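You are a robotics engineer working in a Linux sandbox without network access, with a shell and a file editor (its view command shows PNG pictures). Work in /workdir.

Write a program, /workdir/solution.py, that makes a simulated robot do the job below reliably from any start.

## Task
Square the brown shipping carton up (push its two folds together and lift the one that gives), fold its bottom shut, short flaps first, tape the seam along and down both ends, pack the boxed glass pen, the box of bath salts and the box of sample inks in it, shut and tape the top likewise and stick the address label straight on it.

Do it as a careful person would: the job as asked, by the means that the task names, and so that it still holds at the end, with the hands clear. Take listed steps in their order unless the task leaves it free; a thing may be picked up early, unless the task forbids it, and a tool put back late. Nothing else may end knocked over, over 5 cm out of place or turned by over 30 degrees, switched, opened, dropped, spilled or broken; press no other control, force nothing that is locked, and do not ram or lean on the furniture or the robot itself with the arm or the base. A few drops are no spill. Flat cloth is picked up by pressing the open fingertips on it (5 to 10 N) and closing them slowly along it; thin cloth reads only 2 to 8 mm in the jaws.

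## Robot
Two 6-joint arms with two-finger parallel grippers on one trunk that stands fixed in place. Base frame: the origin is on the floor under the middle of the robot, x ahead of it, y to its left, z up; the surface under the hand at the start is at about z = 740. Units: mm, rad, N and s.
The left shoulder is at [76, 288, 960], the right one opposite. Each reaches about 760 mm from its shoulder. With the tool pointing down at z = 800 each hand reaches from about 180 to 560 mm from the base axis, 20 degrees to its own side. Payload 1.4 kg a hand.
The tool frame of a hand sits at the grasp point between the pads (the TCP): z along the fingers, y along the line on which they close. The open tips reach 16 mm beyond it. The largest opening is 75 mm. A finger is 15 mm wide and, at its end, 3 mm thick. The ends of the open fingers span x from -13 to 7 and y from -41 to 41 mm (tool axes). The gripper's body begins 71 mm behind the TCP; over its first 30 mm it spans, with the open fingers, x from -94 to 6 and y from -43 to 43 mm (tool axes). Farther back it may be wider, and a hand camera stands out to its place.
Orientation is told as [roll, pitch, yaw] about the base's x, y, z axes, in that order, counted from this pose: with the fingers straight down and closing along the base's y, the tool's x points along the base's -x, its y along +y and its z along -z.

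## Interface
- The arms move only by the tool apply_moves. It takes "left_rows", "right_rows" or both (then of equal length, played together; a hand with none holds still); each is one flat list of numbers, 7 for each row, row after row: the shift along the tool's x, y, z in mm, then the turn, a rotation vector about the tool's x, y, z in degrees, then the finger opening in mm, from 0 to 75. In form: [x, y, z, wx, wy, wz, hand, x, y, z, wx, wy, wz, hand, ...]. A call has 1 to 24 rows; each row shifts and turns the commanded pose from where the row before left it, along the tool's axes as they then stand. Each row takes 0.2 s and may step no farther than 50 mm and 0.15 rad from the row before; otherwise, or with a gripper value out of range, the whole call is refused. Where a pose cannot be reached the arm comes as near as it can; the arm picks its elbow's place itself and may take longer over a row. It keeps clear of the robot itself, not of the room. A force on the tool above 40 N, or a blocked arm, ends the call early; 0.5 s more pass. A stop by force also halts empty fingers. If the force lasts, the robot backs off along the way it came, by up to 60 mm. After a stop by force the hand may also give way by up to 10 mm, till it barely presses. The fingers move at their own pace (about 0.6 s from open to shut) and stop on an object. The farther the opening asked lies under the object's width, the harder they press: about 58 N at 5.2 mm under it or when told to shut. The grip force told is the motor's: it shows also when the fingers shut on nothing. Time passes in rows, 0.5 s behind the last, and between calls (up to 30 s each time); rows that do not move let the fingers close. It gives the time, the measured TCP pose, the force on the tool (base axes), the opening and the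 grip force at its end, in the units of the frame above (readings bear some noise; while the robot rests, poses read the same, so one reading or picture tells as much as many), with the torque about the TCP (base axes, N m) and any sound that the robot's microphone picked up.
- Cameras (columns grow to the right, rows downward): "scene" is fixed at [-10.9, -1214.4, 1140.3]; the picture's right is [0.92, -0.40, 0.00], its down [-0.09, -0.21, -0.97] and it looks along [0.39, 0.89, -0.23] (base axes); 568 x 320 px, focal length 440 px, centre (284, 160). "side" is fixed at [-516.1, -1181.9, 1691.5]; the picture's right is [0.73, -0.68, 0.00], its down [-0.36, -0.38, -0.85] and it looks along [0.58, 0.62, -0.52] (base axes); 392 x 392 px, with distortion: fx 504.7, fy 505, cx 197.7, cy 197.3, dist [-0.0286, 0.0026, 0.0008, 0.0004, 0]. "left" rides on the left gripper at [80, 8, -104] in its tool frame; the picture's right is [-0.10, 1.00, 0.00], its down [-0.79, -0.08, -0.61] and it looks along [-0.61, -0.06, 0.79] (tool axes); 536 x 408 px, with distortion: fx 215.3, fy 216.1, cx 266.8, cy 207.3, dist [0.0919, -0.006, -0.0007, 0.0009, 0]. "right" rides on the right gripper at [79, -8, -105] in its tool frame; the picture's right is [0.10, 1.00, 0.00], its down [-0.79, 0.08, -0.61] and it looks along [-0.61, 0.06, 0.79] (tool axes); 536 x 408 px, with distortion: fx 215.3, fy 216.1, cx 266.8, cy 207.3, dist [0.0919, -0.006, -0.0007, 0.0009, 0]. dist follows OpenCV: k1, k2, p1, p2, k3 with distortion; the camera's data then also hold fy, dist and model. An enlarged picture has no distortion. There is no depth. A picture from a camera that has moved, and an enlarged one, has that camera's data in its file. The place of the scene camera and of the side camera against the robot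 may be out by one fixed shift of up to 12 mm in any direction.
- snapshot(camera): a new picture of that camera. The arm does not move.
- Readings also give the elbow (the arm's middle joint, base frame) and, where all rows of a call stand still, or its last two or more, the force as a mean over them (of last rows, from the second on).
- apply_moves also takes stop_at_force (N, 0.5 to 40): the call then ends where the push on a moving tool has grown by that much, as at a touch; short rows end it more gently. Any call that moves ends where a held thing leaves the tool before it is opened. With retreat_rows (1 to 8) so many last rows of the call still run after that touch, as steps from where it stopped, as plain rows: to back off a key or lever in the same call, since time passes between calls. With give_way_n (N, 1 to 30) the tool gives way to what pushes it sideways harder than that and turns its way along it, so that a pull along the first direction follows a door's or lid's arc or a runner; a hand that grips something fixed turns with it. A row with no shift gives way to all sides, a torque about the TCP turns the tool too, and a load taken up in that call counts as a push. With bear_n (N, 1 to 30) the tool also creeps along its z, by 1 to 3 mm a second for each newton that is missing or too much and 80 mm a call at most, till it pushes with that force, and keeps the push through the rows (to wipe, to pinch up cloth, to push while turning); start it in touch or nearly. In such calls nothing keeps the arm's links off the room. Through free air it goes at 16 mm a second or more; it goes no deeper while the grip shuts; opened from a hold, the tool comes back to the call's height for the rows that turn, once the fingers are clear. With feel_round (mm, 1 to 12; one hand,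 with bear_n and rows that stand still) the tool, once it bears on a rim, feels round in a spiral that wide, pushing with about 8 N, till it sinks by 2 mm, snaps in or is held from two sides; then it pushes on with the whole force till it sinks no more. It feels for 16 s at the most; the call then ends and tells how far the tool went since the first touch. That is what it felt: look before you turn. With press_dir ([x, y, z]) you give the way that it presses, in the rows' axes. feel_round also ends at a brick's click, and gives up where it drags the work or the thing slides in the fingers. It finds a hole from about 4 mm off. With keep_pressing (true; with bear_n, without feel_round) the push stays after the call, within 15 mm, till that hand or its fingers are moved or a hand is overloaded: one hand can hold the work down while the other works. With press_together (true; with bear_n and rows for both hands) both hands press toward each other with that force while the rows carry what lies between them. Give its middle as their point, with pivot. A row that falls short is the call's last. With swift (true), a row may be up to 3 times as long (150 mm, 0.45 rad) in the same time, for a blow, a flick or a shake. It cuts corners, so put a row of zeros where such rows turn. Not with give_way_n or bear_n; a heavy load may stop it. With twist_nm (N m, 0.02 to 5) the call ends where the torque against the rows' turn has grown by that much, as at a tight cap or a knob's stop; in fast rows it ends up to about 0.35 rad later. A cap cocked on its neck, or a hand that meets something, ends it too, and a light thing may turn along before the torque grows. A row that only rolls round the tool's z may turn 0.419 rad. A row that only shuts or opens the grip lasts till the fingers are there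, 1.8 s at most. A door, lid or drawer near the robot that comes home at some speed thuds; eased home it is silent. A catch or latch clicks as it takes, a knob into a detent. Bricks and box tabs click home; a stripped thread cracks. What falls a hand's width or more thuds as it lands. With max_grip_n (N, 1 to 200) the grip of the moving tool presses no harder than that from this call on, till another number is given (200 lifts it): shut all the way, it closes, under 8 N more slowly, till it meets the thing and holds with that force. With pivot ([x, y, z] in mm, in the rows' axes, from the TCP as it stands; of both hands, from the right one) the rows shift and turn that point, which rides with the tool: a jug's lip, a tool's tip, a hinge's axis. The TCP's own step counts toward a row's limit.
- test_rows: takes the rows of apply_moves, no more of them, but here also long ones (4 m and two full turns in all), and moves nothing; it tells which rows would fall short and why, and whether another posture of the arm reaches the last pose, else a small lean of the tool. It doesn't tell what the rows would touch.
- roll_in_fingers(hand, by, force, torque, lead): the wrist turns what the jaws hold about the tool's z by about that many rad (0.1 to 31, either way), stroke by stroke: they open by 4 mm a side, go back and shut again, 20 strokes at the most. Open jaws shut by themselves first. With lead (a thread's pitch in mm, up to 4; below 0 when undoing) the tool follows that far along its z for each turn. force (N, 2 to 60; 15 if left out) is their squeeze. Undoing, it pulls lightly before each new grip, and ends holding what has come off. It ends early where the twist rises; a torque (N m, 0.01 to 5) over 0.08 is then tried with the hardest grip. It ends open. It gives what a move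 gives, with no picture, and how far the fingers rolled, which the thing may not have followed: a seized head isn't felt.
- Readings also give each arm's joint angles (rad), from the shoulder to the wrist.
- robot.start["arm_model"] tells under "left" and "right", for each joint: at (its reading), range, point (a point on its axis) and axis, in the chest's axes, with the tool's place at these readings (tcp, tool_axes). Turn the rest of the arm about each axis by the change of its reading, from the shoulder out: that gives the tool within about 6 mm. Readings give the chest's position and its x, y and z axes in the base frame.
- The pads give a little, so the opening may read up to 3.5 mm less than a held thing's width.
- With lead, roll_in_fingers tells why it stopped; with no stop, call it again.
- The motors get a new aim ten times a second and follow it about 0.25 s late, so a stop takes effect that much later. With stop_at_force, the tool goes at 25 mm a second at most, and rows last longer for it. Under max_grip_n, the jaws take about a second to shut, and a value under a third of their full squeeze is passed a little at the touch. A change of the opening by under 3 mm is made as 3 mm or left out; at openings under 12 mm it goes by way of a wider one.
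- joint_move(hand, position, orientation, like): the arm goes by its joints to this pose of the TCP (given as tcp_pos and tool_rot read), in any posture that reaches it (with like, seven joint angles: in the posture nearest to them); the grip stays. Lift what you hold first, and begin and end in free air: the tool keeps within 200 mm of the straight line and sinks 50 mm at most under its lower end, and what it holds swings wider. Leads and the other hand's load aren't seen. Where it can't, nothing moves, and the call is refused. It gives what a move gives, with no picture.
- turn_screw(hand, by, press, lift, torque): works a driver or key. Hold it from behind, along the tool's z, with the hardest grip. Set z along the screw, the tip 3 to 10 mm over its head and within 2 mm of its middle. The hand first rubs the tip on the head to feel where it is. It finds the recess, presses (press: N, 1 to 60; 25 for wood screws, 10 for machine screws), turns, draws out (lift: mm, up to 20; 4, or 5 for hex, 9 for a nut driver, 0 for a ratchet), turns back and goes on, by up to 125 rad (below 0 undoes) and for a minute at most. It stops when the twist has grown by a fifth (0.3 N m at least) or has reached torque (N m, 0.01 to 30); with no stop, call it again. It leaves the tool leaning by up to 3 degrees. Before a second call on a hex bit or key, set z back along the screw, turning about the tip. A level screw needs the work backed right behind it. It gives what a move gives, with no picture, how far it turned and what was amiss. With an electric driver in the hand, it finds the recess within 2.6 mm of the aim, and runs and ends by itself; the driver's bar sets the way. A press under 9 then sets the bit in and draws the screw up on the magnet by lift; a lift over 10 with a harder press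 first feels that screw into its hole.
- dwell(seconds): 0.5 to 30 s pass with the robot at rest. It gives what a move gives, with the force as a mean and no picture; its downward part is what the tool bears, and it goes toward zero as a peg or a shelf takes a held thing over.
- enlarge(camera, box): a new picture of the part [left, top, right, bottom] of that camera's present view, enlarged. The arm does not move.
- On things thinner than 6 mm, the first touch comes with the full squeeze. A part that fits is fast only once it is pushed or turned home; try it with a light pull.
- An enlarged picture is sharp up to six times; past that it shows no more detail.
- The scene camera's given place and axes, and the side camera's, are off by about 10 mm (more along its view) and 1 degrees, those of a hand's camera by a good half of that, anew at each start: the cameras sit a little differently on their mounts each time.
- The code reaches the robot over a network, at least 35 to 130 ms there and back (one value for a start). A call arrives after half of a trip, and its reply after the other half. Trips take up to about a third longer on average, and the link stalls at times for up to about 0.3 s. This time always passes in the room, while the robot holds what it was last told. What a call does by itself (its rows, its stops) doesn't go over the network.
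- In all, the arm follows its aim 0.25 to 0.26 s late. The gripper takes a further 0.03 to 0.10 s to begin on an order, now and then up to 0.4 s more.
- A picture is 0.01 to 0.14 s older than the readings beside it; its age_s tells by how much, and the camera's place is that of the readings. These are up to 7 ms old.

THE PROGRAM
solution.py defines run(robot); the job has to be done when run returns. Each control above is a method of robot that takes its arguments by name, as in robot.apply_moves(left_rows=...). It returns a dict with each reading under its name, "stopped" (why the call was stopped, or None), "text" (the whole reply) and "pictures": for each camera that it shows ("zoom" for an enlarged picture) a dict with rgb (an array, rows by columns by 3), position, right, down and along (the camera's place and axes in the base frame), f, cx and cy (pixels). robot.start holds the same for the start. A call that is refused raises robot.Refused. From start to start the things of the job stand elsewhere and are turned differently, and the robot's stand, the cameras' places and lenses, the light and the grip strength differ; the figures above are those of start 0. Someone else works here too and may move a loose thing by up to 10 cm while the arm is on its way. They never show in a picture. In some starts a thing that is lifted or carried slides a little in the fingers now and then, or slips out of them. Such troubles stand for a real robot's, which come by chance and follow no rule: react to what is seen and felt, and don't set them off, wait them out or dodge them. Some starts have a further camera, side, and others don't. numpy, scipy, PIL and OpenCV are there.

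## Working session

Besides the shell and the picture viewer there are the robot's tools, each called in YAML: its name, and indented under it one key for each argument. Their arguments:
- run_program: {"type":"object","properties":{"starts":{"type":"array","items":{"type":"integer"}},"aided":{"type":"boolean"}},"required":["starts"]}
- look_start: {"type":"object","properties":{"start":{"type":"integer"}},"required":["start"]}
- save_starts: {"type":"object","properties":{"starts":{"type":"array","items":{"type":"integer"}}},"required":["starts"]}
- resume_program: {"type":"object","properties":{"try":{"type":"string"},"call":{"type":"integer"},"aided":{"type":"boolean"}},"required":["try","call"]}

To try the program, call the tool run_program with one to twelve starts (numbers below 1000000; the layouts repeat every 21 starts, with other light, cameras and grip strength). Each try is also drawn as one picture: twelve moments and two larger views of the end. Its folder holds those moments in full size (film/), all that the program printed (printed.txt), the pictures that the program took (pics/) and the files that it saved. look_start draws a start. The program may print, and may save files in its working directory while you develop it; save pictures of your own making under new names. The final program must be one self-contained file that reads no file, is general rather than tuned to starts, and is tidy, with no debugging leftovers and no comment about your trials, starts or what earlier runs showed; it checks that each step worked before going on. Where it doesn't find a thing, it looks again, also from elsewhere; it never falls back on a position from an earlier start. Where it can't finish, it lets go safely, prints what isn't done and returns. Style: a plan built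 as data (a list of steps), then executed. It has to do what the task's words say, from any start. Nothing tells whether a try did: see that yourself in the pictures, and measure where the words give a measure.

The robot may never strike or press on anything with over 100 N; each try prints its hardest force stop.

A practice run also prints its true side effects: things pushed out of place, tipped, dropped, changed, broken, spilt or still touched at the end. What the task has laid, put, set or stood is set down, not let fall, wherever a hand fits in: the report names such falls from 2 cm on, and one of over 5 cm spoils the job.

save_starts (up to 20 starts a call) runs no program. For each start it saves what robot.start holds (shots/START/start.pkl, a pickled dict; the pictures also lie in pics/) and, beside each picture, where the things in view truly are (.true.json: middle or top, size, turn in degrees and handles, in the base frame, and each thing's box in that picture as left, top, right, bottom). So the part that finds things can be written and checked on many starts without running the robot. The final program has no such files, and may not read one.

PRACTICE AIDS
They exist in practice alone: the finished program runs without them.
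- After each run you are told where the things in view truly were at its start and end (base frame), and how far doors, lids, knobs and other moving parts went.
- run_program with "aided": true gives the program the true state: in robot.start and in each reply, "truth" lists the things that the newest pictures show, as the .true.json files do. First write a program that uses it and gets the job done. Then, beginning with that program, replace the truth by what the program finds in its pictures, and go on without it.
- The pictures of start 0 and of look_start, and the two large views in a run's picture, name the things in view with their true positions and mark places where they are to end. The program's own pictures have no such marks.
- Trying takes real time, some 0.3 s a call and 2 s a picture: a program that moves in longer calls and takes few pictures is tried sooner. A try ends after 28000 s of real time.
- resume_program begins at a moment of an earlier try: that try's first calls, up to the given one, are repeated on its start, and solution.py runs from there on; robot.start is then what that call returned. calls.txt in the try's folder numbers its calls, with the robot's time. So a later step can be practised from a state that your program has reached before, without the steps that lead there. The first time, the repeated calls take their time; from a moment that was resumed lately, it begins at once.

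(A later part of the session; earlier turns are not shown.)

resume_program:
  try: "047_start4"
  call: 338
  aided: true

```text
start 4: the program ran to its end; ended at 753 s after 10 calls; force stops 0; side effects: po carton back bottom is still touched; po gun is still touched; picture: runs/048_start4/film.png
truly, at the start (base frame, mm): brown shipping carton middle [353.0, -154.0, 742.0], turned -77.0 degrees; boxed glass pen middle [313.0, 116.0, 756.0], turned 73.0 degrees; brown shipping carton inside top [305.0, -165.0, 818.0], turned -77.0 degrees; box of bath salts middle [478.0, 219.0, 760.0], turned -14.0 degrees; box of sample inks middle [436.0, 91.0, 762.0], turned -161.0 degrees; address label middle [581.0, 65.0, 815.0], turned -85.0 degrees; brown shipping carton left wall middle [344.0, -115.0, 748.0], turned to 2.0 degrees (shut 90.0, open 0.0); brown shipping carton front bottom flap middle [262.0, -175.0, 742.0], turned to 0.0 degrees (shut 90.0, open 0.0); brown shipping carton back wall middle [386.0, -301.0, 751.0], turned to 178.0 degrees (shut 90.0, open 0.0); brown shipping carton left bottom flap middle [257.0, -135.0, 748.0], turned to 0.0 degrees (shut 90.0, open 0.0); brown shipping carton back bottom flap middle [295.0, -321.0, 751.0], turned to 0.0 degrees (shut 90.0, open 0.0); brown shipping carton front top flap middle [445.0, -134.0, 742.0], turned to 0.0 degrees (shut 90.0, open 0.0); brown shipping carton left top flap middle [432.0, -95.0, 748.0], turned to 0.0 degrees (shut 90.0, open 0.0); brown shipping carton right wall middle [395.0, -340.0, 744.0], turned to 2.0 degrees (shut 90.0, open 0.0); brown shipping carton back top flap middle [478.0, -280.0, 751.0], turned to 0.0 degrees (shut 90.0, open 0.0);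 brown shipping carton right bottom flap middle [307.0, -359.0, 744.0], turned to -0.0 degrees (shut 90.0, open 0.0)
truly, at the end (base frame, mm): brown shipping carton middle [358.0, -230.0, 871.0], turned -51.0 degrees; boxed glass pen middle [295.0, 325.0, 756.0], turned 79.0 degrees; brown shipping carton inside top [418.0, -182.0, 921.0], turned -51.0 degrees; box of bath salts middle [502.0, 368.0, 760.0], turned -1.0 degrees; box of sample inks middle [412.0, 321.0, 762.0], turned -151.0 degrees; address label middle [581.0, 65.0, 815.0], turned -85.0 degrees; red tape gun middle [234.0, 36.0, 1070.0], turned -48.0 degrees; brown shipping carton left bottom flap middle [368.0, -120.0, 923.0], turned to 90.0 degrees (shut 90.0, open 0.0); brown shipping carton back bottom flap middle [447.0, -157.0, 927.0], turned to 90.3 degrees (shut 90.0, open 0.0); brown shipping carton back wall middle [477.0, -133.0, 871.0], turned to 89.8 degrees (shut 90.0, open 0.0); brown shipping carton left wall middle [344.0, -90.0, 871.0], turned to 90.2 degrees (shut 90.0, open 0.0); brown shipping carton front bottom flap middle [388.0, -206.0, 927.0], turned to 90.3 degrees (shut 90.0, open 0.0); brown shipping carton right bottom flap middle [467.0, -243.0, 923.0], turned to 90.0 degrees (shut 90.0, open 0.0); brown shipping carton back top flap middle [476.0, -134.0, 778.0], turned to 2.7 degrees (shut 90.0, open 0.0); brown shipping carton left top flap middle [344.0, -91.0, 782.0], turned to 0.9 degrees (shut 90.0, open 0.0); brown shipping carton right wall middle [491.0, -272.0, 871.0], turned to 90.2 degrees (shut 90.0, open 0.0)
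truly, parts that move: brown shipping carton left wall turns from 90 (shut) to 0 (open) degrees: 2 at the start, 2 to 92.4 on the way, 90.2 at the end; brown shipping carton front bottom flap turns from 90 (shut) to 0 (open) degrees: 0 at the start, -1.4 to 90.3 on the way, 90.3 at the end; brown shipping carton back wall turns from 90 (shut) to 0 (open) degrees: 178 at the start, 87.6 to 178 on the way, 89.8 at the end; brown shipping carton left bottom flap turns from 90 (shut) to 0 (open) degrees: 0 at the start, 0 to 90 on the way, 90 at the end; brown shipping carton back bottom flap turns from 90 (shut) to 0 (open) degrees: 0 at the start, -1.5 to 90.3 on the way, 90.3 at the end; brown shipping carton front top flap turns from 90 (shut) to 0 (open) degrees: 0 at the start, -0.9 to 2.7 on the way, 0.2 at the end; brown shipping carton left top flap turns from 90 (shut) to 0 (open) degrees: 0 at the start, 0 to 0.9 on the way, 0.9 at the end; brown shipping carton right wall turns from 90 (shut) to 0 (open) degrees: 2 at the start, 2 to 92.4 on the way, 90.2 at the end
338  at [ 419.7 -173.   871.3] x [0.64, -0.77, -0.0] z [-0.0, 0.0, -1.0] corner 90.1 bot(f,r,b,l) [90.3 90.  90.3 90. ] top [0.2 0.  2.7 0.9]
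  >> 339  ['heard: rip']
339 [-116.0, 12.0, 40.0, 0.0, -4.5] roller [-108.    -5.4   11.2] a 38.9 | c [-0.   3.6  0. ] 0.0 L [-62.   58.1  -1.6]
340 [-121.0, 12.0, 40.0, 0.0, -4.5] roller [-114.3   -4.4   11.9] a 39.1 | c [-0.   3.6  0. ] 0.0 L [-62.   57.7  -1.4]
341 [-126.0, 12.0, 40.0, 0.0, -4.5] roller [-132.    -3.6   -4.3] a 42.4 | c [-0.   3.6  0.1] -0.0 L [-62.   57.7  -1.4]
  >> 342  ['heard: rip']
342 [-130.5, -16.0, 40.0, 5.0, 0.0] roller [-127.5   -3.3  -16.5] a 40.5 | c [0.1 3.5 0.1] -0.1 L [-62.4  57.6  -1.6]
  >> 343  ['heard: rip']
343 [-130.5, -48.0, 40.0, 5.0, 0.0] roller [-127.3   -4.   -48.9] a 40.4 | c [0.1 3.5 0.1] -0.1 L [-62.4  57.6  -1.6]
344 [-130.5, -48.0, 46.0, 3.0, 0.0] roller [-128.6   -1.8  -45.9] a 45.9 | c [0.1 3.5 0.1] -0.1 L [-62.4  57.6  -1.6]
  >> 345  ['heard: snap']
345 [-132.43765946371482, -48.0, 52.0, 3.0, 0.0] roller [-129.9   -0.8  -45.1] a 51.8 | c [0.1 3.5 0.1] -0.1 L [-62.4  57.6  -1.6]
347 [-170.0, -30.0, 52.0, 0.0, 0.0] roller [-168.3   -1.3  -30.5] a 52.2 | c [0.1 3.5 0.1] -0.1 L [-62.4  57.6  -1.6]
  >> 348  ['the left forearm leant on something, up to 8 N']
348 [-240.0, 0.0, 52.0, 0.0, 0.0] roller [-237.1   -2.     0.8] a 52.6 | c [0.1 3.5 0.1] -0.1 L [-63.   60.7  -1.7]
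```

```bash
cd /workdir && ls && cat src/ORDER && wc -l src/*.py dev/*.py exp/common.py exp/h.py exp/tape.py && cat build.sh && cat src/kin.py
```

```text
build.sh
dev
exp
pics
runs
shots
solution.py
src
start0
tools
kin.py cam.py fit.py arm.py rig.py carton.py calib.py handling.py things.py taping.py
  201 src/arm.py
  158 src/calib.py
   97 src/cam.py
   67 src/carton.py
   76 src/fit.py
  243 src/handling.py
  212 src/kin.py
  299 src/rig.py
  121 src/taping.py
  109 src/things.py
  115 dev/harness.py
   26 exp/common.py
   45 exp/h.py
   31 exp/tape.py
 1800 total
#!/bin/bash
# build.sh [extra files...]: sources + harness + extras -> solution.py ; no extras = final program
cd /workdir
python3 - "$@" <<'P'
import sys
parts=[open('src/'+f).read().strip('\n') for f in open('src/ORDER').read().split()]
if len(sys.argv)>1: parts+=[open(f).read().strip('\n') for f in ['dev/harness.py']+sys.argv[1:]]
s='\n\n\n'.join(parts)+'\n'
compile(s,'solution.py','exec'); open('solution.py','w').write(s)
P
import re
from collections import namedtuple
from functools import cached_property, partial

import cv2
import numpy as np
from scipy.ndimage import gaussian_filter1d, map_coordinates
from scipy.spatial.transform import Rotation

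# ----------------------------------------------------------------------------------------------------------------------
# Geometry
# ----------------------------------------------------------------------------------------------------------------------

TABLE = 740.0
DOWN = np.diag([-1.0, 1.0, -1.0])
X, Y, Z = np.eye(3)


class Trouble(Exception):
    """A step cannot be done, or did not work."""


def unit(v):
    v = np.asarray(v, float)
    return v / np.linalg.norm(v)


def skew(w):
    return np.array([[0, -w[2], w[1]], [w[2], 0, -w[0]], [-w[1], w[0], 0]])


def expm(w):
    angle = np.sqrt(w @ w)
    if angle < 1e-12:
        return np.eye(3)
    k = skew(w / angle)
    return np.eye(3) + np.sin(angle) * k + (1 - np.cos(angle)) * (k @ k)


def logm(r):
    w = np.array([r[2, 1] - r[1, 2], r[0, 2] - r[2, 0], r[1, 0] - r[0, 1]]) / 2
    sine, cosine = np.sqrt(w @ w), (r[0, 0] + r[1, 1] + r[2, 2] - 1) / 2
    if cosine < -0.99:
        return Rotation.from_matrix(r).as_rotvec()
    return w * (np.arctan2(sine, cosine) / sine if sine > 1e-9 else 1.0)


def rot(axis, degrees):
    return expm(unit(axis) * np.radians(degrees))


def spun(axis, angles):
    """Rotations about one axis by many angles in rad."""
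    k, angles = skew(axis), np.asarray(angles)[..., None, None]
    return np.eye(3) + np.sin(angles) * k + (1 - np.cos(angles)) * (k @ k)


def angle_about(axis, a, b):
    """The angle in rad that turns a toward b about an axis."""
    return np.arctan2(np.cross(a, b) @ axis, (a * b).sum(axis=-1) - (a @ axis) * (b @ axis))


def pose(p=(0, 0, 0), r=np.eye(3)):
    t = np.eye(4)
    t[:3, :3], t[:3, 3] = r, p
    return t


def poses_of(places, turns):
    """Many poses at once."""
    t = np.zeros(np.broadcast_shapes(np.shape(places)[:-1], np.shape(turns)[:-2]) + (4, 4))
    t[..., :3, :3], t[..., :3, 3], t[..., 3, 3] = turns, places, 1
    return t


def inv(t):
    return pose(-t[:3, :3].T @ t[:3, 3], t[:3, :3].T)


def apply(t, points):
    return np.asarray(points, float) @ t[:3, :3].T + t[:3, 3]


def axes(z, x):
    """The rotation whose z axis is z and whose x axis is as near to x as it can be."""
    z = unit(z)
    x = unit(np.asarray(x, float) - z * np.dot(x, z))
    return np.column_stack([x, np.cross(z, x), z])


def twist(v):
    """The pose for three shifts in mm and a rotation vector in degrees."""
    return pose(v[:3], expm(np.radians(v[3:6])))


def turn(point, axis, degrees):
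    """The motion about an axis through a point."""
    r = rot(axis, degrees)
    return pose(np.asarray(point, float) - r @ point, r)


def shifted(t, by):
    return pose(t[:3, 3] + by, t[:3, :3])


def flat(x, y, yaw, z=TABLE):
    return pose([x, y, z], rot(Z, yaw))


def heading(v):
    return np.degrees(np.arctan2(v[1], v[0]))


def wrap(degrees, period=360):
    return (degrees + period / 2) % period - period / 2


def blend(a, b, s):
    return pose(a[:3, 3] + s * (b[:3, 3] - a[:3, 3]), a[:3, :3] @ expm(s * logm(a[:3, :3].T @ b[:3, :3])))


def gap(a, b):
    """Distance in mm and angle in degrees between two poses."""
    return np.linalg.norm(a[:3, 3] - b[:3, 3]), np.degrees(np.linalg.norm(logm(a[:3, :3].T @ b[:3, :3])))


def line(poses, step=25.0, degrees=6.0):
    """Poses in small steps along the straight lines through the given ones, without the first."""
    result = []
    for a, b in zip(poses, poses[1:]):
        distance, angle = gap(a, b)
        n = int(max(1, np.ceil(distance / step), np.ceil(angle / degrees)))
        result += [blend(a, b, (k + 1) / n) for k in range(n)]
    return result


class Box:
    """A box about the origin of a frame."""

    def __init__(self, frame, low, high):
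        low, high = np.array(low, float), np.array(high, float)
        self.frame, self.half = frame @ pose((low + high) / 2), (high - low) / 2

    def distance(self, points):
        d = np.abs((points - self.frame[:3, 3]) @ self.frame[:3, :3]) - self.half
        return np.sqrt((np.maximum(d, 0) ** 2).sum(axis=-1)) + np.minimum(d.max(axis=-1), 0)

    def balls(self, radius):
        """Balls that fill the box, as rows of x, y, z and radius."""
        radius = min(radius, max(self.half.min(), 8.0))
        spans = [np.linspace(-1, 1, int(np.ceil(h / radius))) * (h - radius) if h > radius else [0.0] for h in self.half]
        centres = np.stack(np.meshgrid(*spans), axis=-1).reshape(-1, 3)
        return np.column_stack([apply(self.frame, centres), np.full(len(centres), radius * 1.15)])


def moved(t, balls):
    return np.column_stack([apply(t, balls[:, :3]), balls[:, 3]])


class Chain:
    """The kinematics of a six-joint arm, in the base frame."""

    def __init__(self, q0, points, spins, tool, low, high):
        self.q0, self.points, self.spins, self.tool, self.low, self.high = q0, points, spins, tool, low, high
        self.k1 = np.array([skew(a) for a in spins])
        self.k2 = self.k1 @ self.k1

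    def motions(self, qs):
        """For rows of joint angles, how each link has moved from the model's posture."""
        d = (np.atleast_2d(qs) - self.q0)[..., None, None]
        r = np.eye(3) + np.sin(d) * self.k1 + (1 - np.cos(d)) * self.k2
        t = np.zeros(r.shape[:2] + (4, 4))
        t[..., :3, :3], t[..., 3, 3] = r, 1
        t[..., :3, 3] = self.points - (r @ self.points[..., None])[..., 0]
        for j in range(1, 6):
            t[:, j] = t[:, j - 1] @ t[:, j]
        return t

    def forward(self, q):
        return self.motions(q)[0, 5] @ self.tool

    def jacobians(self, qs):
        links = self.motions(qs)
        tools = links[:, 5] @ self.tool
        x, y, z = np.moveaxis((links[..., :3, :3] @ self.spins[..., None])[..., 0], -1, 0)
        reach = tools[:, None, :3, 3] - (links[..., :3, :3] @ self.points[..., None])[..., 0] - links[..., :3, 3]
        u, v, w = np.moveaxis(reach, -1, 0)
        return tools, np.stack([y * w - z * v, z * u - x * w, x * v - y * u, x, y, z], axis=1)

    def inverse(self, goals):
        """The joint angles for many poses, and how far they keep from their limits (below 0: out of reach)."""
        p, s = self.points, self.spins
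        motion = np.reshape(goals, (-1, 4, 4)) @ inv(self.tool)
        wrist = p[5] + s[5] * np.dot(p[4] - p[5], s[5])
        place = motion[:, :3, :3] @ wrist + motion[:, :3, 3] - p[0]
        swing = angle_about(s[0], wrist - p[0], place)
        back = spun(s[0], -swing)
        place, spin = (back @ place[..., None])[..., 0] + p[0], back @ motion[:, :3, :3]
        way, hand = spin @ s[5], np.sign(np.cross(s[4], s[5]) @ s[1])
        bend = np.arcsin(np.clip(hand * way @ s[1], -1, 1)) - np.arcsin(hand * s[5] @ s[1])
        pitch = angle_about(s[1], s[5], way)
        roll = angle_about(s[5], s[4], spun(s[4], -bend) @ spun(s[1], -pitch) @ spin @ s[4])
        span = place - spun(s[1], pitch) @ (wrist - p[3]) - p[1]
        upper, lower = p[2] - p[1], p[3] - p[2]
        cosine = ((span ** 2).sum(axis=1) - upper @ upper - lower @ lower) / 2 / np.sqrt((upper @ upper) * (lower @ lower))
        crook = angle_about(s[1], upper, lower)
        elbow = np.sign(crook) * np.arccos(np.clip(cosine, -1, 1)) - crook
        lift = angle_about(s[1], upper + spun(s[1], elbow) @ lower, span)
        qs = self.q0 + np.column_stack([swing, lift, elbow * np.sign(s[2] @ s[1]),
                                        (pitch - lift - elbow) * np.sign(s[3] @ s[1]), bend, roll])
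        qs = wrap(qs, 2 * np.pi)
        return qs, np.minimum(qs - self.low, self.high - qs).min(axis=1)
```

```bash
cd /workdir && cat src/arm.py src/rig.py
```

```text
# ----------------------------------------------------------------------------------------------------------------------
# The arms
# ----------------------------------------------------------------------------------------------------------------------

HANDS = ("left", "right")
JOINTS = [0, 1, 3, 4, 5, 6]
STIFFNESS = np.array([80.0, 80, 80, 10, 10, 10])                  # N m per rad
FRICTION = np.radians([0.18, 0.65, 0.4, 0.25, 0.45, 0.35])        # how far a moving joint trails its aim
PLAY = np.radians([0.11, 0.045, 0.05, 0.04, 0.03, 0.07])          # how far a link trails its motor
SAG = np.radians([0, 0.045, 0, 0.3, 0.3, 0.3])                    # rad per N m
LINK_MASSES = np.array([1.4, 1.0, 0.45, 0.4, 0.9])
ERROR_SPREAD = np.r_[[2.0] * 6, 5, 5, 4, 0.4, 0.4, 0.7, 0.7, 0.7, 0.3, 0.3, 0.3]   # joints, base, camera mount
FINGER = np.array([[-37.7, 0, -30], [-25.4, 0, -10], [-12.3, 0, 8], [-4, 0, 16], [6.2, 0.9, 16], [6.6, 2.7, 8],
                   [6, 6.7, -12], [6.6, 11, -24], [6.6, 16.1, -36], [5.9, 22, -48]])
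FINGER_BASES = (np.array([[6.1, 22.6, -56], [6, 24.2, -70], [-25, 24.4, -70]]),
                np.array([[7.9, 22.8, -56], [6.4, 24, -62], [-25, 24, -62]]))
FINGER_BALLS = np.array([[3, 1.5, 12, 4], [-3, 1.5, 12, 4], [1, 2.5, 3, 5], [-10, 2.5, 3, 5], [0, 4, -10, 6],
                         [-18, 4, -10, 6], [-2, 7, -26, 8], [-26, 6, -26, 8], [-6, 11, -42, 12], [-36, 10, -44, 12],
                         [-6, 12, -60, 12], [-32, 12, -60, 12], [-58, 12, -60, 12], [-82, 12, -62, 12]])
PALM_BALLS = np.array([[x, y, -86, 18] for x in (-78, -44, -10) for y in (-27, 0, 27)]
                      + [[-44, 0, -120, 36], [5, 0, -123, 9], [28, 0, -119, 9], [52, 0, -115, 9], [84, 0, -110, 22]])
TIP = np.array([1.0, 0, 16])
TIP_CORNERS = np.vstack([FINGER[2:6], FINGER[4:6] * [1, -1, 1]]) - TIP


def read_pose(reply, name):
    return pose(reply[name + "_tcp_pos"], Rotation.from_euler("xyz", reply[name + "_tool_rot"]).as_matrix() @ DOWN)


class Arm:
    """One arm. Its angles are those of its links; the motors read them with the errors found by calibration."""

    def __init__(self, name, start):
        self.name, self.side = name, 1 if name == "left" else -1
        model, chest = start["arm_model"][name], pose(start["chest position"], np.array(start["chest axes"]).T)
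        tool = np.array(model["tool_axes"])
        low, high = np.array(model["range"])[JOINTS].T
        self.motors = Chain(np.array(model["at"])[JOINTS], apply(chest, np.array(model["point"])[JOINTS]),
                            np.array([chest[:3, :3] @ unit(model["axis"][j]) for j in JOINTS]),
                            chest @ pose(model["tcp"], axes(tool[2], tool[0])), low, high)
        self.mount = pose([79.2, 7.7 * self.side, -104.5], axes([-0.61, -0.06 * self.side, 0.79], [-0.1 * self.side, 1, 0]))
        self.lens, self.grey = Picture(start["pictures"][name]), np.array([128.0, 126, 116])
        self.grip = 75.0
        self.carry()
        self.way, self.lead, self.push = np.zeros(6), np.zeros(6), np.zeros(6)
        self.errors = np.zeros(len(ERROR_SPREAD))
        self.read(start)
        self.calibrate(self.errors)
        self.resume()

    def read(self, reply):
        self.reading = read_pose(reply, self.name)
        self.angles = np.array(reply[self.name + "_joint angles"])[JOINTS]
        self.force = np.array(reply[self.name + "_contact_force"])
        self.width = reply[self.name + "_grip_width"]

    def carry(self, balls=(), weight=0.0, middle=(0, 0, 0)):
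        """Tells what the hand holds: the balls that fill it, its weight and the middle of its mass, in the tool's frame."""
        self.held, self.weight, self.middle = np.reshape(balls, (-1, 4)), weight, np.array(middle, float)

    def resume(self):
        """Takes the place where the arm stands as its aim."""
        self.sent, self.goal = self.reading, self.q
        self.way, self.lead, self.push, self.thrust = np.zeros(6), np.zeros(6), np.zeros(6), np.zeros(3)

    def base(self, errors):
        foot = pose(self.motors.points[0])
        return foot @ twist(np.r_[errors[6:11], 0]) @ inv(foot)

    def calibrate(self, errors):
        if hasattr(self, "goal"):
            self.goal = self.goal + np.radians(errors[:6] - self.errors[:6])
        self.errors, m, base = errors, self.motors, self.base(errors)
        offset, margin = np.radians(errors[:6]), np.array([0.1, 0.1, 0.08, 0.05, 0.05, 0.06])
        self.chain = Chain(m.q0, apply(base, m.points), m.spins @ base[:3, :3].T, base @ m.tool,
                           np.maximum(m.low + offset + margin, [-9, -9, 0.5, -9, -9, -9]), m.high + offset - margin)
        self.camera = self.mount @ twist(errors[11:])
        p = self.chain.points
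        crook = p[2] + 60 * unit(unit(p[2] - p[1]) + np.cross(unit(p[3] - p[2]), self.chain.spins[2]))
        links = [(1, p[1] + s * (p[2] - p[1]), 42) for s in (0, 0.25, 0.5, 0.75, 1)]
        links += [(2, crook + s * (p[3] - crook), 38) for s in np.linspace(0, 1, 6)]
        wrist = p[5] + self.chain.spins[5] * np.dot(p[4] - p[5], self.chain.spins[5])
        links += [(3, p[3], 42), (3, (p[3] + p[4]) / 2, 38), (3, wrist + 58 * unit(p[4] - wrist), 40), (4, wrist, 42)]
        self.link_of = np.array([j for j, _, _ in links])
        self.link_balls = np.array([[*centre, radius] for _, centre, radius in links])

    def sag(self, q):
        """How far gravity bends each joint beyond its motor."""
        m = self.motors
        links = m.motions(q)[0]
        p = (links[:, :3, :3] @ m.points[..., None])[..., 0] + links[:, :3, 3]
        spins = (links[:, :3, :3] @ m.spins[..., None])[..., 0]
        middles = np.vstack([(p[1:4] + p[2:5]) / 2, p[5], apply(links[5] @ m.tool, [[-30, 0, -90], self.middle])])
        masses = np.triu(np.ones((6, 6)), -1) * np.r_[LINK_MASSES, self.weight / 9.81]
        moment = masses @ middles - masses.sum(axis=1, keepdims=True) * p
        return SAG * 9.81e-3 * (moment[:, 0] * spins[:, 1] - moment[:, 1] * spins[:, 0])

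    @property
    def bent(self):
        """The links' angles, but for the calibrated offsets."""
        return self.angles + self.sag(self.angles) - PLAY * self.way

    @property
    def q(self):
        return self.bent + np.radians(self.errors[:6])

    @property
    def tool(self):
        return self.chain.forward(self.q)

    @property
    def target(self):
        return self.chain.forward(self.goal)

    def aim(self, q):
        """The pose to command so that the links come to these angles."""
        motor = q - np.radians(self.errors[:6])
        motor = motor - self.sag(motor) + (FRICTION + PLAY) * self.way + self.lead + self.push
        motor = motor + self.bend_for(q, self.weight * Z, self.middle)
        return self.motors.forward(np.clip(motor, self.motors.low + 0.01, self.motors.high - 0.01))

    def bend_for(self, q, force, at=TIP):
        """How far the joints' aims must lie ahead for a point of the tool to push with this force."""
        tools, jacobians = self.chain.jacobians(q)
        forces = np.broadcast_to(force, (len(tools), 3))
        wrenches = np.hstack([forces, np.cross(tools[:, :3, :3] @ at, forces)])
        return (wrenches[:, None] @ jacobians).reshape(np.shape(q)) * 1e-3 / STIFFNESS

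    def lag(self, at=TIP):
        """How far a point of the tool is from where it is wanted, and the force that would make up for it."""
        error = apply(self.target, at) - apply(self.tool, at)
        bends = self.bend_for(np.tile(self.goal, (3, 1)), np.eye(3), at)
        return error, np.linalg.solve(1e3 * bends * STIFFNESS @ bends.T, error)

    def hand_balls(self, grip=None):
        """The balls that fill the hand, those of the fingertips last."""
        finger = FINGER_BALLS[::-1] + [0, (self.grip if grip is None else grip) / 2, 0, 0]
        return np.vstack([PALM_BALLS, np.stack([finger, finger * [1, -1, 1, 1]], axis=1).reshape(-1, 4)])

    def balls(self, qs, grip=None):
        """Centres and radii of the balls that fill the arm, the hand and what it holds, for rows of angles."""
        links = self.chain.motions(qs)
        hand = moved(self.chain.tool, np.vstack([self.held, self.hand_balls(grip)]))
        frames = links[:, self.link_of]
        arm = (frames[..., :3, :3] @ self.link_balls[:, :3, None])[..., 0] + frames[..., :3, 3]
        tool = hand[:, :3] @ links[:, 5, :3, :3].transpose(0, 2, 1) + links[:, 5, None, :3, 3]
        return np.concatenate([arm, tool], axis=1), np.r_[self.link_balls[:, 3], hand[:, 3]]

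    def commanded_balls(self, qs, grip=None):
        """The balls as the robot's own guard against collisions takes them: by the motors' aims, wider, without the load."""
        if self.weight:
            qs = qs + self.bend_for(qs, self.weight * Z, self.middle)
        centres, radii = self.balls(qs - np.radians(self.errors[:6]), grip)
        links = len(self.link_balls)
        own = np.r_[:links, links + len(self.held):len(radii)]
        return centres[:, own] - self.errors[6:9], radii[own] + np.where(own < links, 11, 2)

    def finger_outline(self, opening):
        """The outline of both fingers as the hand's camera sees it, in the tool's frame, dark on its right."""
        outlines = []
        for base, side in zip(FINGER_BASES, (self.side, -self.side)):
            points = (np.vstack([FINGER, base]) + [0, opening / 2, 0]) * [1, side, 1]
            outlines.append(points if side > 0 else points[::-1])
        return outlines

    def find_mount(self, picture):
        """Finds where the camera sits on the hand from the outline of the open fingers."""
        outline = apply(inv(self.mount), np.vstack([chain_of(o) for o in self.finger_outline(self.width)]))
        darkness = -np.log(picture.rgb.mean(axis=2) + 15)
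        index, part = along(outline, 6)
        way = outline[index, 1] - outline[index, 0]
        points = outline[index, 0] + part[:, None] * way
        normal = (picture.project(points + 0.01 * way) - picture.project(points))[:, ::-1] * [-1, 1]
        normal *= 3 / np.linalg.norm(normal, axis=1, keepdims=True)
        shifts = np.mgrid[-14:14.1:1, -14:14.1:1, -21:21.1:1.5].reshape(3, -1).T
        pixels = picture.project((points - shifts[:, None]).reshape(-1, 3)).reshape(len(shifts), -1, 2)
        soft = cv2.GaussianBlur(darkness, (0, 0), 1)
        contrast = np.clip(sample(soft, pixels + normal) - sample(soft, pixels - normal), -0.5, 0.5).mean(axis=1)
        x = np.r_[shifts[contrast.argmax()], 0, 0, 0]
        for search, scale in ((4, 0.8), (3, 0.5), (2, 0.3)):
            edges = Edges(picture, darkness, apply(inv(twist(x)), outline), search, 0.05, spacing=3)
            x, _ = solve(lambda x: edges.residuals(apply(inv(twist(x)), outline)), x, [6, 6, 8, 0.35, 0.35, 0.35], scale=scale)
        share = edges.support(apply(inv(twist(x)), outline)).sum() / edges.expected.sum()
        if share > 0.7:
            self.mount = self.mount @ twist(x)
            self.calibrate(self.errors)
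        return share > 0.7

    def own_mask(self, picture):
        """The pixels of the hand's camera that show the hand itself."""
        mask = np.zeros((picture.height, picture.width), np.uint8)
        corners = np.array([[x, y, z] for x in (8, -94) for y in (-46, 46) for z in (-60, -104)])
        for points in self.finger_outline(self.width) + [corners]:
            pixels = picture.project(apply(inv(self.camera), points))
            cv2.fillConvexPoly(mask, cv2.convexHull(pixels.round().astype(np.int32)), 1)
        return cv2.dilate(mask, np.ones((9, 9), np.uint8)) > 0

    def follow(self, poses):
        """Joint angles along a row of poses, or None where the arm cannot follow it."""
        qs, slack = self.chain.inverse(poses)
        return qs if slack.min() > -0.03 and np.abs(np.diff(np.vstack([self.goal, qs]), axis=0)).max() < 0.7 else None
# ----------------------------------------------------------------------------------------------------------------------
# Moving and looking
# ----------------------------------------------------------------------------------------------------------------------

TRUNK = [Box(pose(), [-200, -400, 740], [164, 400, 905]), Box(pose(), [-120, -55, 800], [0, 55, 1800])]
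Way = namedtuple("Way", "poses qs picks cost")


def joint_line(a, b, step=0.04):
    return np.linspace(a, b, 2 + int(np.abs(b - a).max() / step))[1:]


def between(ours, theirs):
    """For rows of two sets of balls, how near they come to each other."""
    (a, a_radii), (b, b_radii) = ours, theirs
    squares = (a ** 2).sum(-1)[:, :, None] + (b ** 2).sum(-1)[:, None] - 2 * a @ b.transpose(0, 2, 1)
    return (np.sqrt(np.maximum(squares, 0)) - a_radii[:, None] - b_radii).min(axis=(1, 2))


class Rig:
    """Both arms, their cameras and the things that they must keep clear of."""

    def __init__(self, robot):
        self.robot = robot
        self.left, self.right = self.arms = [Arm(name, robot.start) for name in HANDS]
        self.obstacles, self.heard = {}, ""
        self.random = np.random.default_rng(0)

    def other(self, arm):
        return self.right if arm is self.left else self.left

    def call(self, name, **arguments):
        reply = getattr(self.robot, name)(**arguments)
        self.heard += " ".join(re.findall(r"heard:.*", reply["text"]))
        if "left_tcp_pos" in reply:
            for arm in self.arms:
                arm.read(reply)
        return reply

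    def look(self, arm, at=None, span=None):
        """A picture of the hand's camera, or one enlarged to so many mm around a point."""
        if at is None:
            picture = Picture(self.call("snapshot", camera=arm.name)["pictures"][arm.name])
        else:
            seen = apply(inv(arm.tool @ arm.camera), at)
            (u, v), half = arm.lens.project(seen)[0], np.clip(arm.lens.focal[0] * span / 2 / seen[2], 34, 200)
            u, v = np.clip(u, 1.3 * half, arm.lens.width - 1.3 * half), np.clip(v, half, arm.lens.height - half)
            box = [int(k) for k in (u - 1.3 * half, v - half, u + 1.3 * half, v + half)]
            picture = Picture(self.call("enlarge", camera=arm.name, box=box)["pictures"]["zoom"])
        return self.placed(arm, picture)

    def placed(self, arm, picture):
        picture.arm, picture.bent, picture.tool = arm, arm.bent, arm.tool
        picture.frame, picture.own = picture.tool @ arm.camera, arm.own_mask(picture)
        other = self.other(arm)
        centres, radii = other.balls(other.q)
        picture.blockers = np.column_stack([centres[0], radii])
        grey = picture.find_grey()
        picture.grey = arm.grey = arm.grey if grey is None else grey
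        return picture

    def play(self, paths, pushes=None, **options):
        """Moves arms through rows of joint angles, together. Tells whether they went all the way."""
        count, pushes = max(len(path) for path in paths.values()), pushes or {}
        rows, states = {arm: [] for arm in paths}, {arm: [] for arm in paths}
        for k in range(count):
            aims = {}
            for arm, path in paths.items():
                q = path[min(k, len(path) - 1)]
                arm.way = np.where(np.abs(q - arm.goal) > 1e-3, np.sign(q - arm.goal), arm.way)
                if arm in pushes:
                    arm.push = pushes[arm][min(k, len(pushes[arm]) - 1)]
                arm.goal, aims[arm] = q, arm.aim(q)
            parts = 1 + int(max(max(np.divide(gap(arm.sent, aims[arm]), (49, 8.4))) for arm in paths))
            for arm in paths:
                start = arm.sent
                for part in range(parts):
                    aim = blend(start, aims[arm], (part + 1) / parts)
                    step, arm.sent = inv(arm.sent) @ aim, aim
                    rows[arm].append([*step[:3, 3], *np.degrees(logm(step[:3, :3])), arm.grip])
                    states[arm].append((arm.sent, arm.goal, arm.push))
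        for first in range(0, len(next(iter(rows.values()))), 24):
            batch = {arm.name + "_rows": np.ravel(rows[arm][first:first + 24]).tolist() for arm in paths}
            reply = self.call("apply_moves", **batch, **options)
            short = dict(re.findall(r"(left|right) hand out of reach\D*(\d+)", reply["text"]))
            if reply["stopped"] or short:
                for arm in paths:
                    if reply["stopped"] or arm.name in short:
                        arm.resume()
                    else:
                        arm.sent, arm.goal, arm.push = states[arm][first + min(map(int, short.values())) - 1]
                return False
        return True

    def align(self, arm):
        """In free air, makes sure that the robot's commanded pose is the one that the arm's model holds."""
        arm.lead, arm.push, arm.thrust = np.zeros(6), np.zeros(6), np.zeros(3)
        arm.goal = arm.q
        arm.sent = arm.aim(arm.goal)
        angles = Rotation.from_matrix(arm.sent[:3, :3] @ DOWN.T).as_euler("xyz")
        self.call("joint_move", hand=arm.name, position=arm.sent[:3, 3].tolist(), orientation=angles.tolist())

    def settle(self, *arms, within=1.2, at=TIP, rounds=4):
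        """Corrects the aims until the tools have come to where they are wanted."""
        for _ in range(rounds):
            off = [arm for arm in arms if np.linalg.norm(apply(arm.tool, at) - apply(arm.target, at)) > within
                   or gap(arm.tool, arm.target)[1] > 0.7 * within]
            if not off:
                return
            for arm in off:
                error = arm.goal - arm.q
                error[np.abs(error) < 1e-3] = 0
                arm.lead = np.clip(arm.lead + 0.9 * error, -0.35, 0.35)
                arm.way = np.where(error != 0, np.sign(error), arm.way)
            self.play({arm: [arm.goal] for arm in off})

    def fingers(self, openings, **options):
        for arm, opening in openings.items():
            arm.grip = float(opening)
        return self.play({arm: [arm.goal] * 4 for arm in openings}, **options)

    def straight(self, goals, thrusts=None, step=25.0, degrees=6.0, rows=1, at=TIP, **options):
        """Moves tools together along straight lines, each to a pose or through a list of poses.

        Thrusts are the forces with which the point "at" of a tool shall push when it gets to these poses."""
        point = {arm: pose(at[arm] if isinstance(at, dict) else at) for arm in goals}
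        keys = {arm: np.array([arm.target, *np.reshape(poses, (-1, 4, 4))]) @ point[arm] for arm, poses in goals.items()}
        count = len(next(iter(keys.values()))) - 1
        marks = [k + (part + 1) / parts for k in range(count)
                 for parts in [max(rows, *(len(line(poses[k:k + 2], step, degrees)) for poses in keys.values()))]
                 for part in range(parts)]
        paths, pushes = {}, {}
        for arm, poses in keys.items():
            legs = [int(np.ceil(mark)) - 1 for mark in marks]
            paths[arm] = arm.follow([blend(poses[k], poses[k + 1], mark - k) for k, mark in zip(legs, marks)] @ inv(point[arm]))
            if paths[arm] is None:
                raise Trouble(f"the {arm.name} arm cannot follow its way")
            forces = np.vstack([arm.thrust, np.broadcast_to((thrusts or {}).get(arm, np.zeros(3)), (count, 3))])
            pushes[arm] = [arm.bend_for(q, forces[k] + (mark - k) * (forces[k + 1] - forces[k]), point[arm][:3, 3])
                           for q, k, mark in zip(paths[arm], legs, marks)]
            arm.thrust = forces[-1]
        return self.play(paths, pushes, **options)

    def clearance(self, arm, qs, ignore=(), grip=None, other=None, touched=(), thrust=None):
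        """For rows of joint angles, how near the arm and its load come to anything.

        The other arm counts where it stands, or at the given angles; ignore names obstacles, "table" or "arm".
        The touched boxes count as well, but not for the fingertips, which push with the given thrust."""
        centres, radii = arm.balls(qs, grip)
        room = np.full(len(centres), 200.0)
        if "table" not in ignore:
            room = np.minimum(room, (centres[..., 2] - radii - TABLE).min(axis=1))
        for box in TRUNK:
            room = np.minimum(room, (box.distance(centres[:, 4:]) - radii[4:]).min(axis=1))
        shoulder = np.linalg.norm(centres[:, 15:, None] - centres[:, None, :4], axis=-1) - radii[15:, None] - radii[:4]
        room = np.minimum(room, shoulder.min(axis=(1, 2)) - 10)
        for name, boxes in self.obstacles.items():
            if name not in ignore:
                for box in boxes:
                    room = np.minimum(room, (box.distance(centres) - radii).min(axis=1))
        for box in touched:
            apart = box.distance(centres[:, :-8]) - radii[:-8]
            room = np.minimum(room, (apart + np.where(radii[:-8] < 8.5, 8, 0)).min(axis=1))
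        if "arm" not in ignore:
            partner = self.other(arm)
            room = np.minimum(room, between((centres, radii), partner.balls(partner.goal if other is None else other)) - 8)
            theirs = partner.commanded_balls(partner.goal + partner.push if other is None else other)
            for aims in [qs] if thrust is None else [qs, qs + arm.bend_for(qs, thrust)]:
                room = np.minimum(room, between(arm.commanded_balls(aims, grip), theirs))
        return room

    def plan(self, arm, layers, costs=0.0, links=None, touched=None, others=None, room=5.0, **scene):
        """Finds the best row of poses, one out of each layer, or None.

        Links tell which choice may follow which; else any that differs little may. For each layer, touched gives
        boxes that only the fingertips may come near, and others the other arm's angles."""
        layers = np.asarray(layers)
        qs, slack = (a.reshape(layers.shape[:2] + a.shape[1:]) for a in arm.chain.inverse(layers))
        price = np.where(slack > 0, costs + 60 * np.maximum(0.3 - slack, 0) ** 2, np.inf)
        alive, totals, parents = [], None, []
        for k in range(len(layers)):
            here = np.flatnonzero(np.isfinite(price[k]))
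            if k and len(here):
                steps = np.abs(qs[k, here, None] - qs[k - 1, alive[-1]])
                allowed = steps.max(axis=2) < 0.9
                if links is not None:
                    allowed &= links[np.ix_(here, alive[-1])]
                ways = np.where(allowed, totals + 6 * (steps ** 2).sum(axis=2), np.inf)
                here, ways = here[allowed.any(axis=1)], ways[allowed.any(axis=1)]
            if not len(here):
                return None
            free = self.clearance(arm, qs[k, here], other=None if others is None else others[k],
                                  touched=touched[k] if touched else (), **scene)
            good = free >= room
            if not good.any():
                return None
            totals = price[k, here[good]] + 0.01 * np.maximum(25 - free[good], 0) ** 2
            if k:
                totals += ways[good].min(axis=1)
                parents.append(ways[good].argmin(axis=1))
            alive.append(here[good])
        picks = [np.argmin(totals)]
        for parent in parents[::-1]:
            picks.insert(0, parent[picks[0]])
        picks = [options[pick] for options, pick in zip(alive, picks)]
        rows = np.arange(len(layers))
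        return Way(layers[rows, picks], qs[rows, picks], picks, totals.min())

    def choose(self, arm, ways, costs=0.0, **options):
        """The best of several rows of poses, or None."""
        return self.plan(arm, np.swapaxes(ways, 0, 1), np.divide(costs, len(ways[0])), np.eye(len(ways), dtype=bool), **options)

    def plan_both(self, wishes):
        """Ways for both arms that keep clear of each other, or None. The wishes are the arguments of plan."""
        best = None
        for first, second in (self.arms, self.arms[::-1]):
            one = self.plan(first, **{**wishes[first], "ignore": (*wishes[first].get("ignore", ()), "arm")})
            if one is None:
                return None
            opening, first.grip = first.grip, wishes[first].get("grip", first.grip)
            two = self.plan(second, **wishes[second], others=one.qs)
            first.grip = opening
            if two is not None and (best is None or one.cost + two.cost < sum(way.cost for way in best.values())):
                best = {first: one, second: two}
        return best

    def route(self, arm, goal, ignore=(), margin=22.0):
        """A way through free air from where the arm stands to these joint angles, or None."""
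        start = arm.goal
        ends = np.array([start, goal])
        near_ends = np.minimum(self.clearance(arm, ends, ignore) - 2, margin)
        weight = np.array([1.0, 1, 0.8, 0.5, 0.4, 0.25])

        def free(a, b):
            qs = joint_line(a, b)
            away = np.abs((qs[:, None] - ends) * weight).sum(axis=2)
            return (self.clearance(arm, qs, ignore) >= np.minimum(margin, (near_ends + 40 * away).min(axis=1))).all()

        def grow(tree, towards, reach):
            nodes, parents = tree
            k = np.argmin((((np.array(nodes) - towards) * weight) ** 2).sum(axis=1))
            distance = np.linalg.norm((towards - nodes[k]) * weight)
            new = nodes[k] + (towards - nodes[k]) * min(1, reach / max(distance, 1e-9))
            if not free(nodes[k], new):
                return None
            nodes.append(new)
            parents.append(k)
            return new

        def branch(tree):
            k, nodes = len(tree[0]) - 1, []
            while k >= 0:
                nodes.append(tree[0][k])
                k = tree[1][k]
            return nodes

        way = [start, goal] if free(start, goal) else None
        trees = [([start], [-1]), ([goal], [-1])]
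        for n in range(1500):
            if way:
                break
            towards = blend_angles(start, goal, self.random.random()) + self.random.normal(0, 0.25 + n / 1200, 6) / np.sqrt(weight)
            new = grow(trees[n % 2], np.clip(towards, arm.chain.low, arm.chain.high), self.random.uniform(0.08, 0.5))
            if new is not None and grow(trees[1 - n % 2], new, 9) is not None:
                way = branch(trees[0])[::-1] + branch(trees[1])[1:]
        if not way:
            return None
        if len(way) > 2:
            way = [start] + [q for a, b in zip(way, way[1:]) for q in joint_line(a, b, 0.2)]
            for _ in range(40):
                i, j = np.sort(self.random.integers(0, len(way), 2))
                if j > i + 1 and free(way[i], way[j]):
                    way = way[:i + 1] + list(joint_line(way[i], way[j], 0.2)) + way[j + 1:]
        return np.array([q for a, b in zip(way, way[1:]) for q in joint_line(a, b, 0.02)])

    def travel(self, arm, goal, ignore=(), pace=1.0):
        """Takes the arm through free air to a pose or to joint angles."""
        if np.ndim(goal) == 2:
            (goal,), (slack,) = arm.chain.inverse(goal)
            if slack < -0.03:
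                raise Trouble(f"a pose is out of the {arm.name} arm's reach")
        for _ in range(3):
            way = self.route(arm, goal, ignore)
            if way is None:
                break
            tools = arm.chain.motions(np.vstack([arm.goal, way]))[:, 5] @ arm.chain.tool
            lengths = [max(np.divide(gap(a, b), (38, 6.8))) for a, b in zip(tools, tools[1:])]
            lengths = np.maximum(lengths, np.abs(np.diff(np.vstack([arm.goal, way]), axis=0)).max(axis=1) / 0.16) / pace
            marks = np.r_[0, np.cumsum(lengths)]
            stops = np.linspace(0, marks[-1], 2 + int(marks[-1]))[1:]
            rows = np.column_stack([np.interp(stops, marks, column) for column in np.vstack([arm.goal, way]).T])
            arm.push, arm.thrust = np.zeros(6), np.zeros(3)
            if self.play({arm: rows}):
                return
        raise Trouble(f"the {arm.name} arm finds no free way")


def blend_angles(a, b, s):
    return a + s * (b - a)
```

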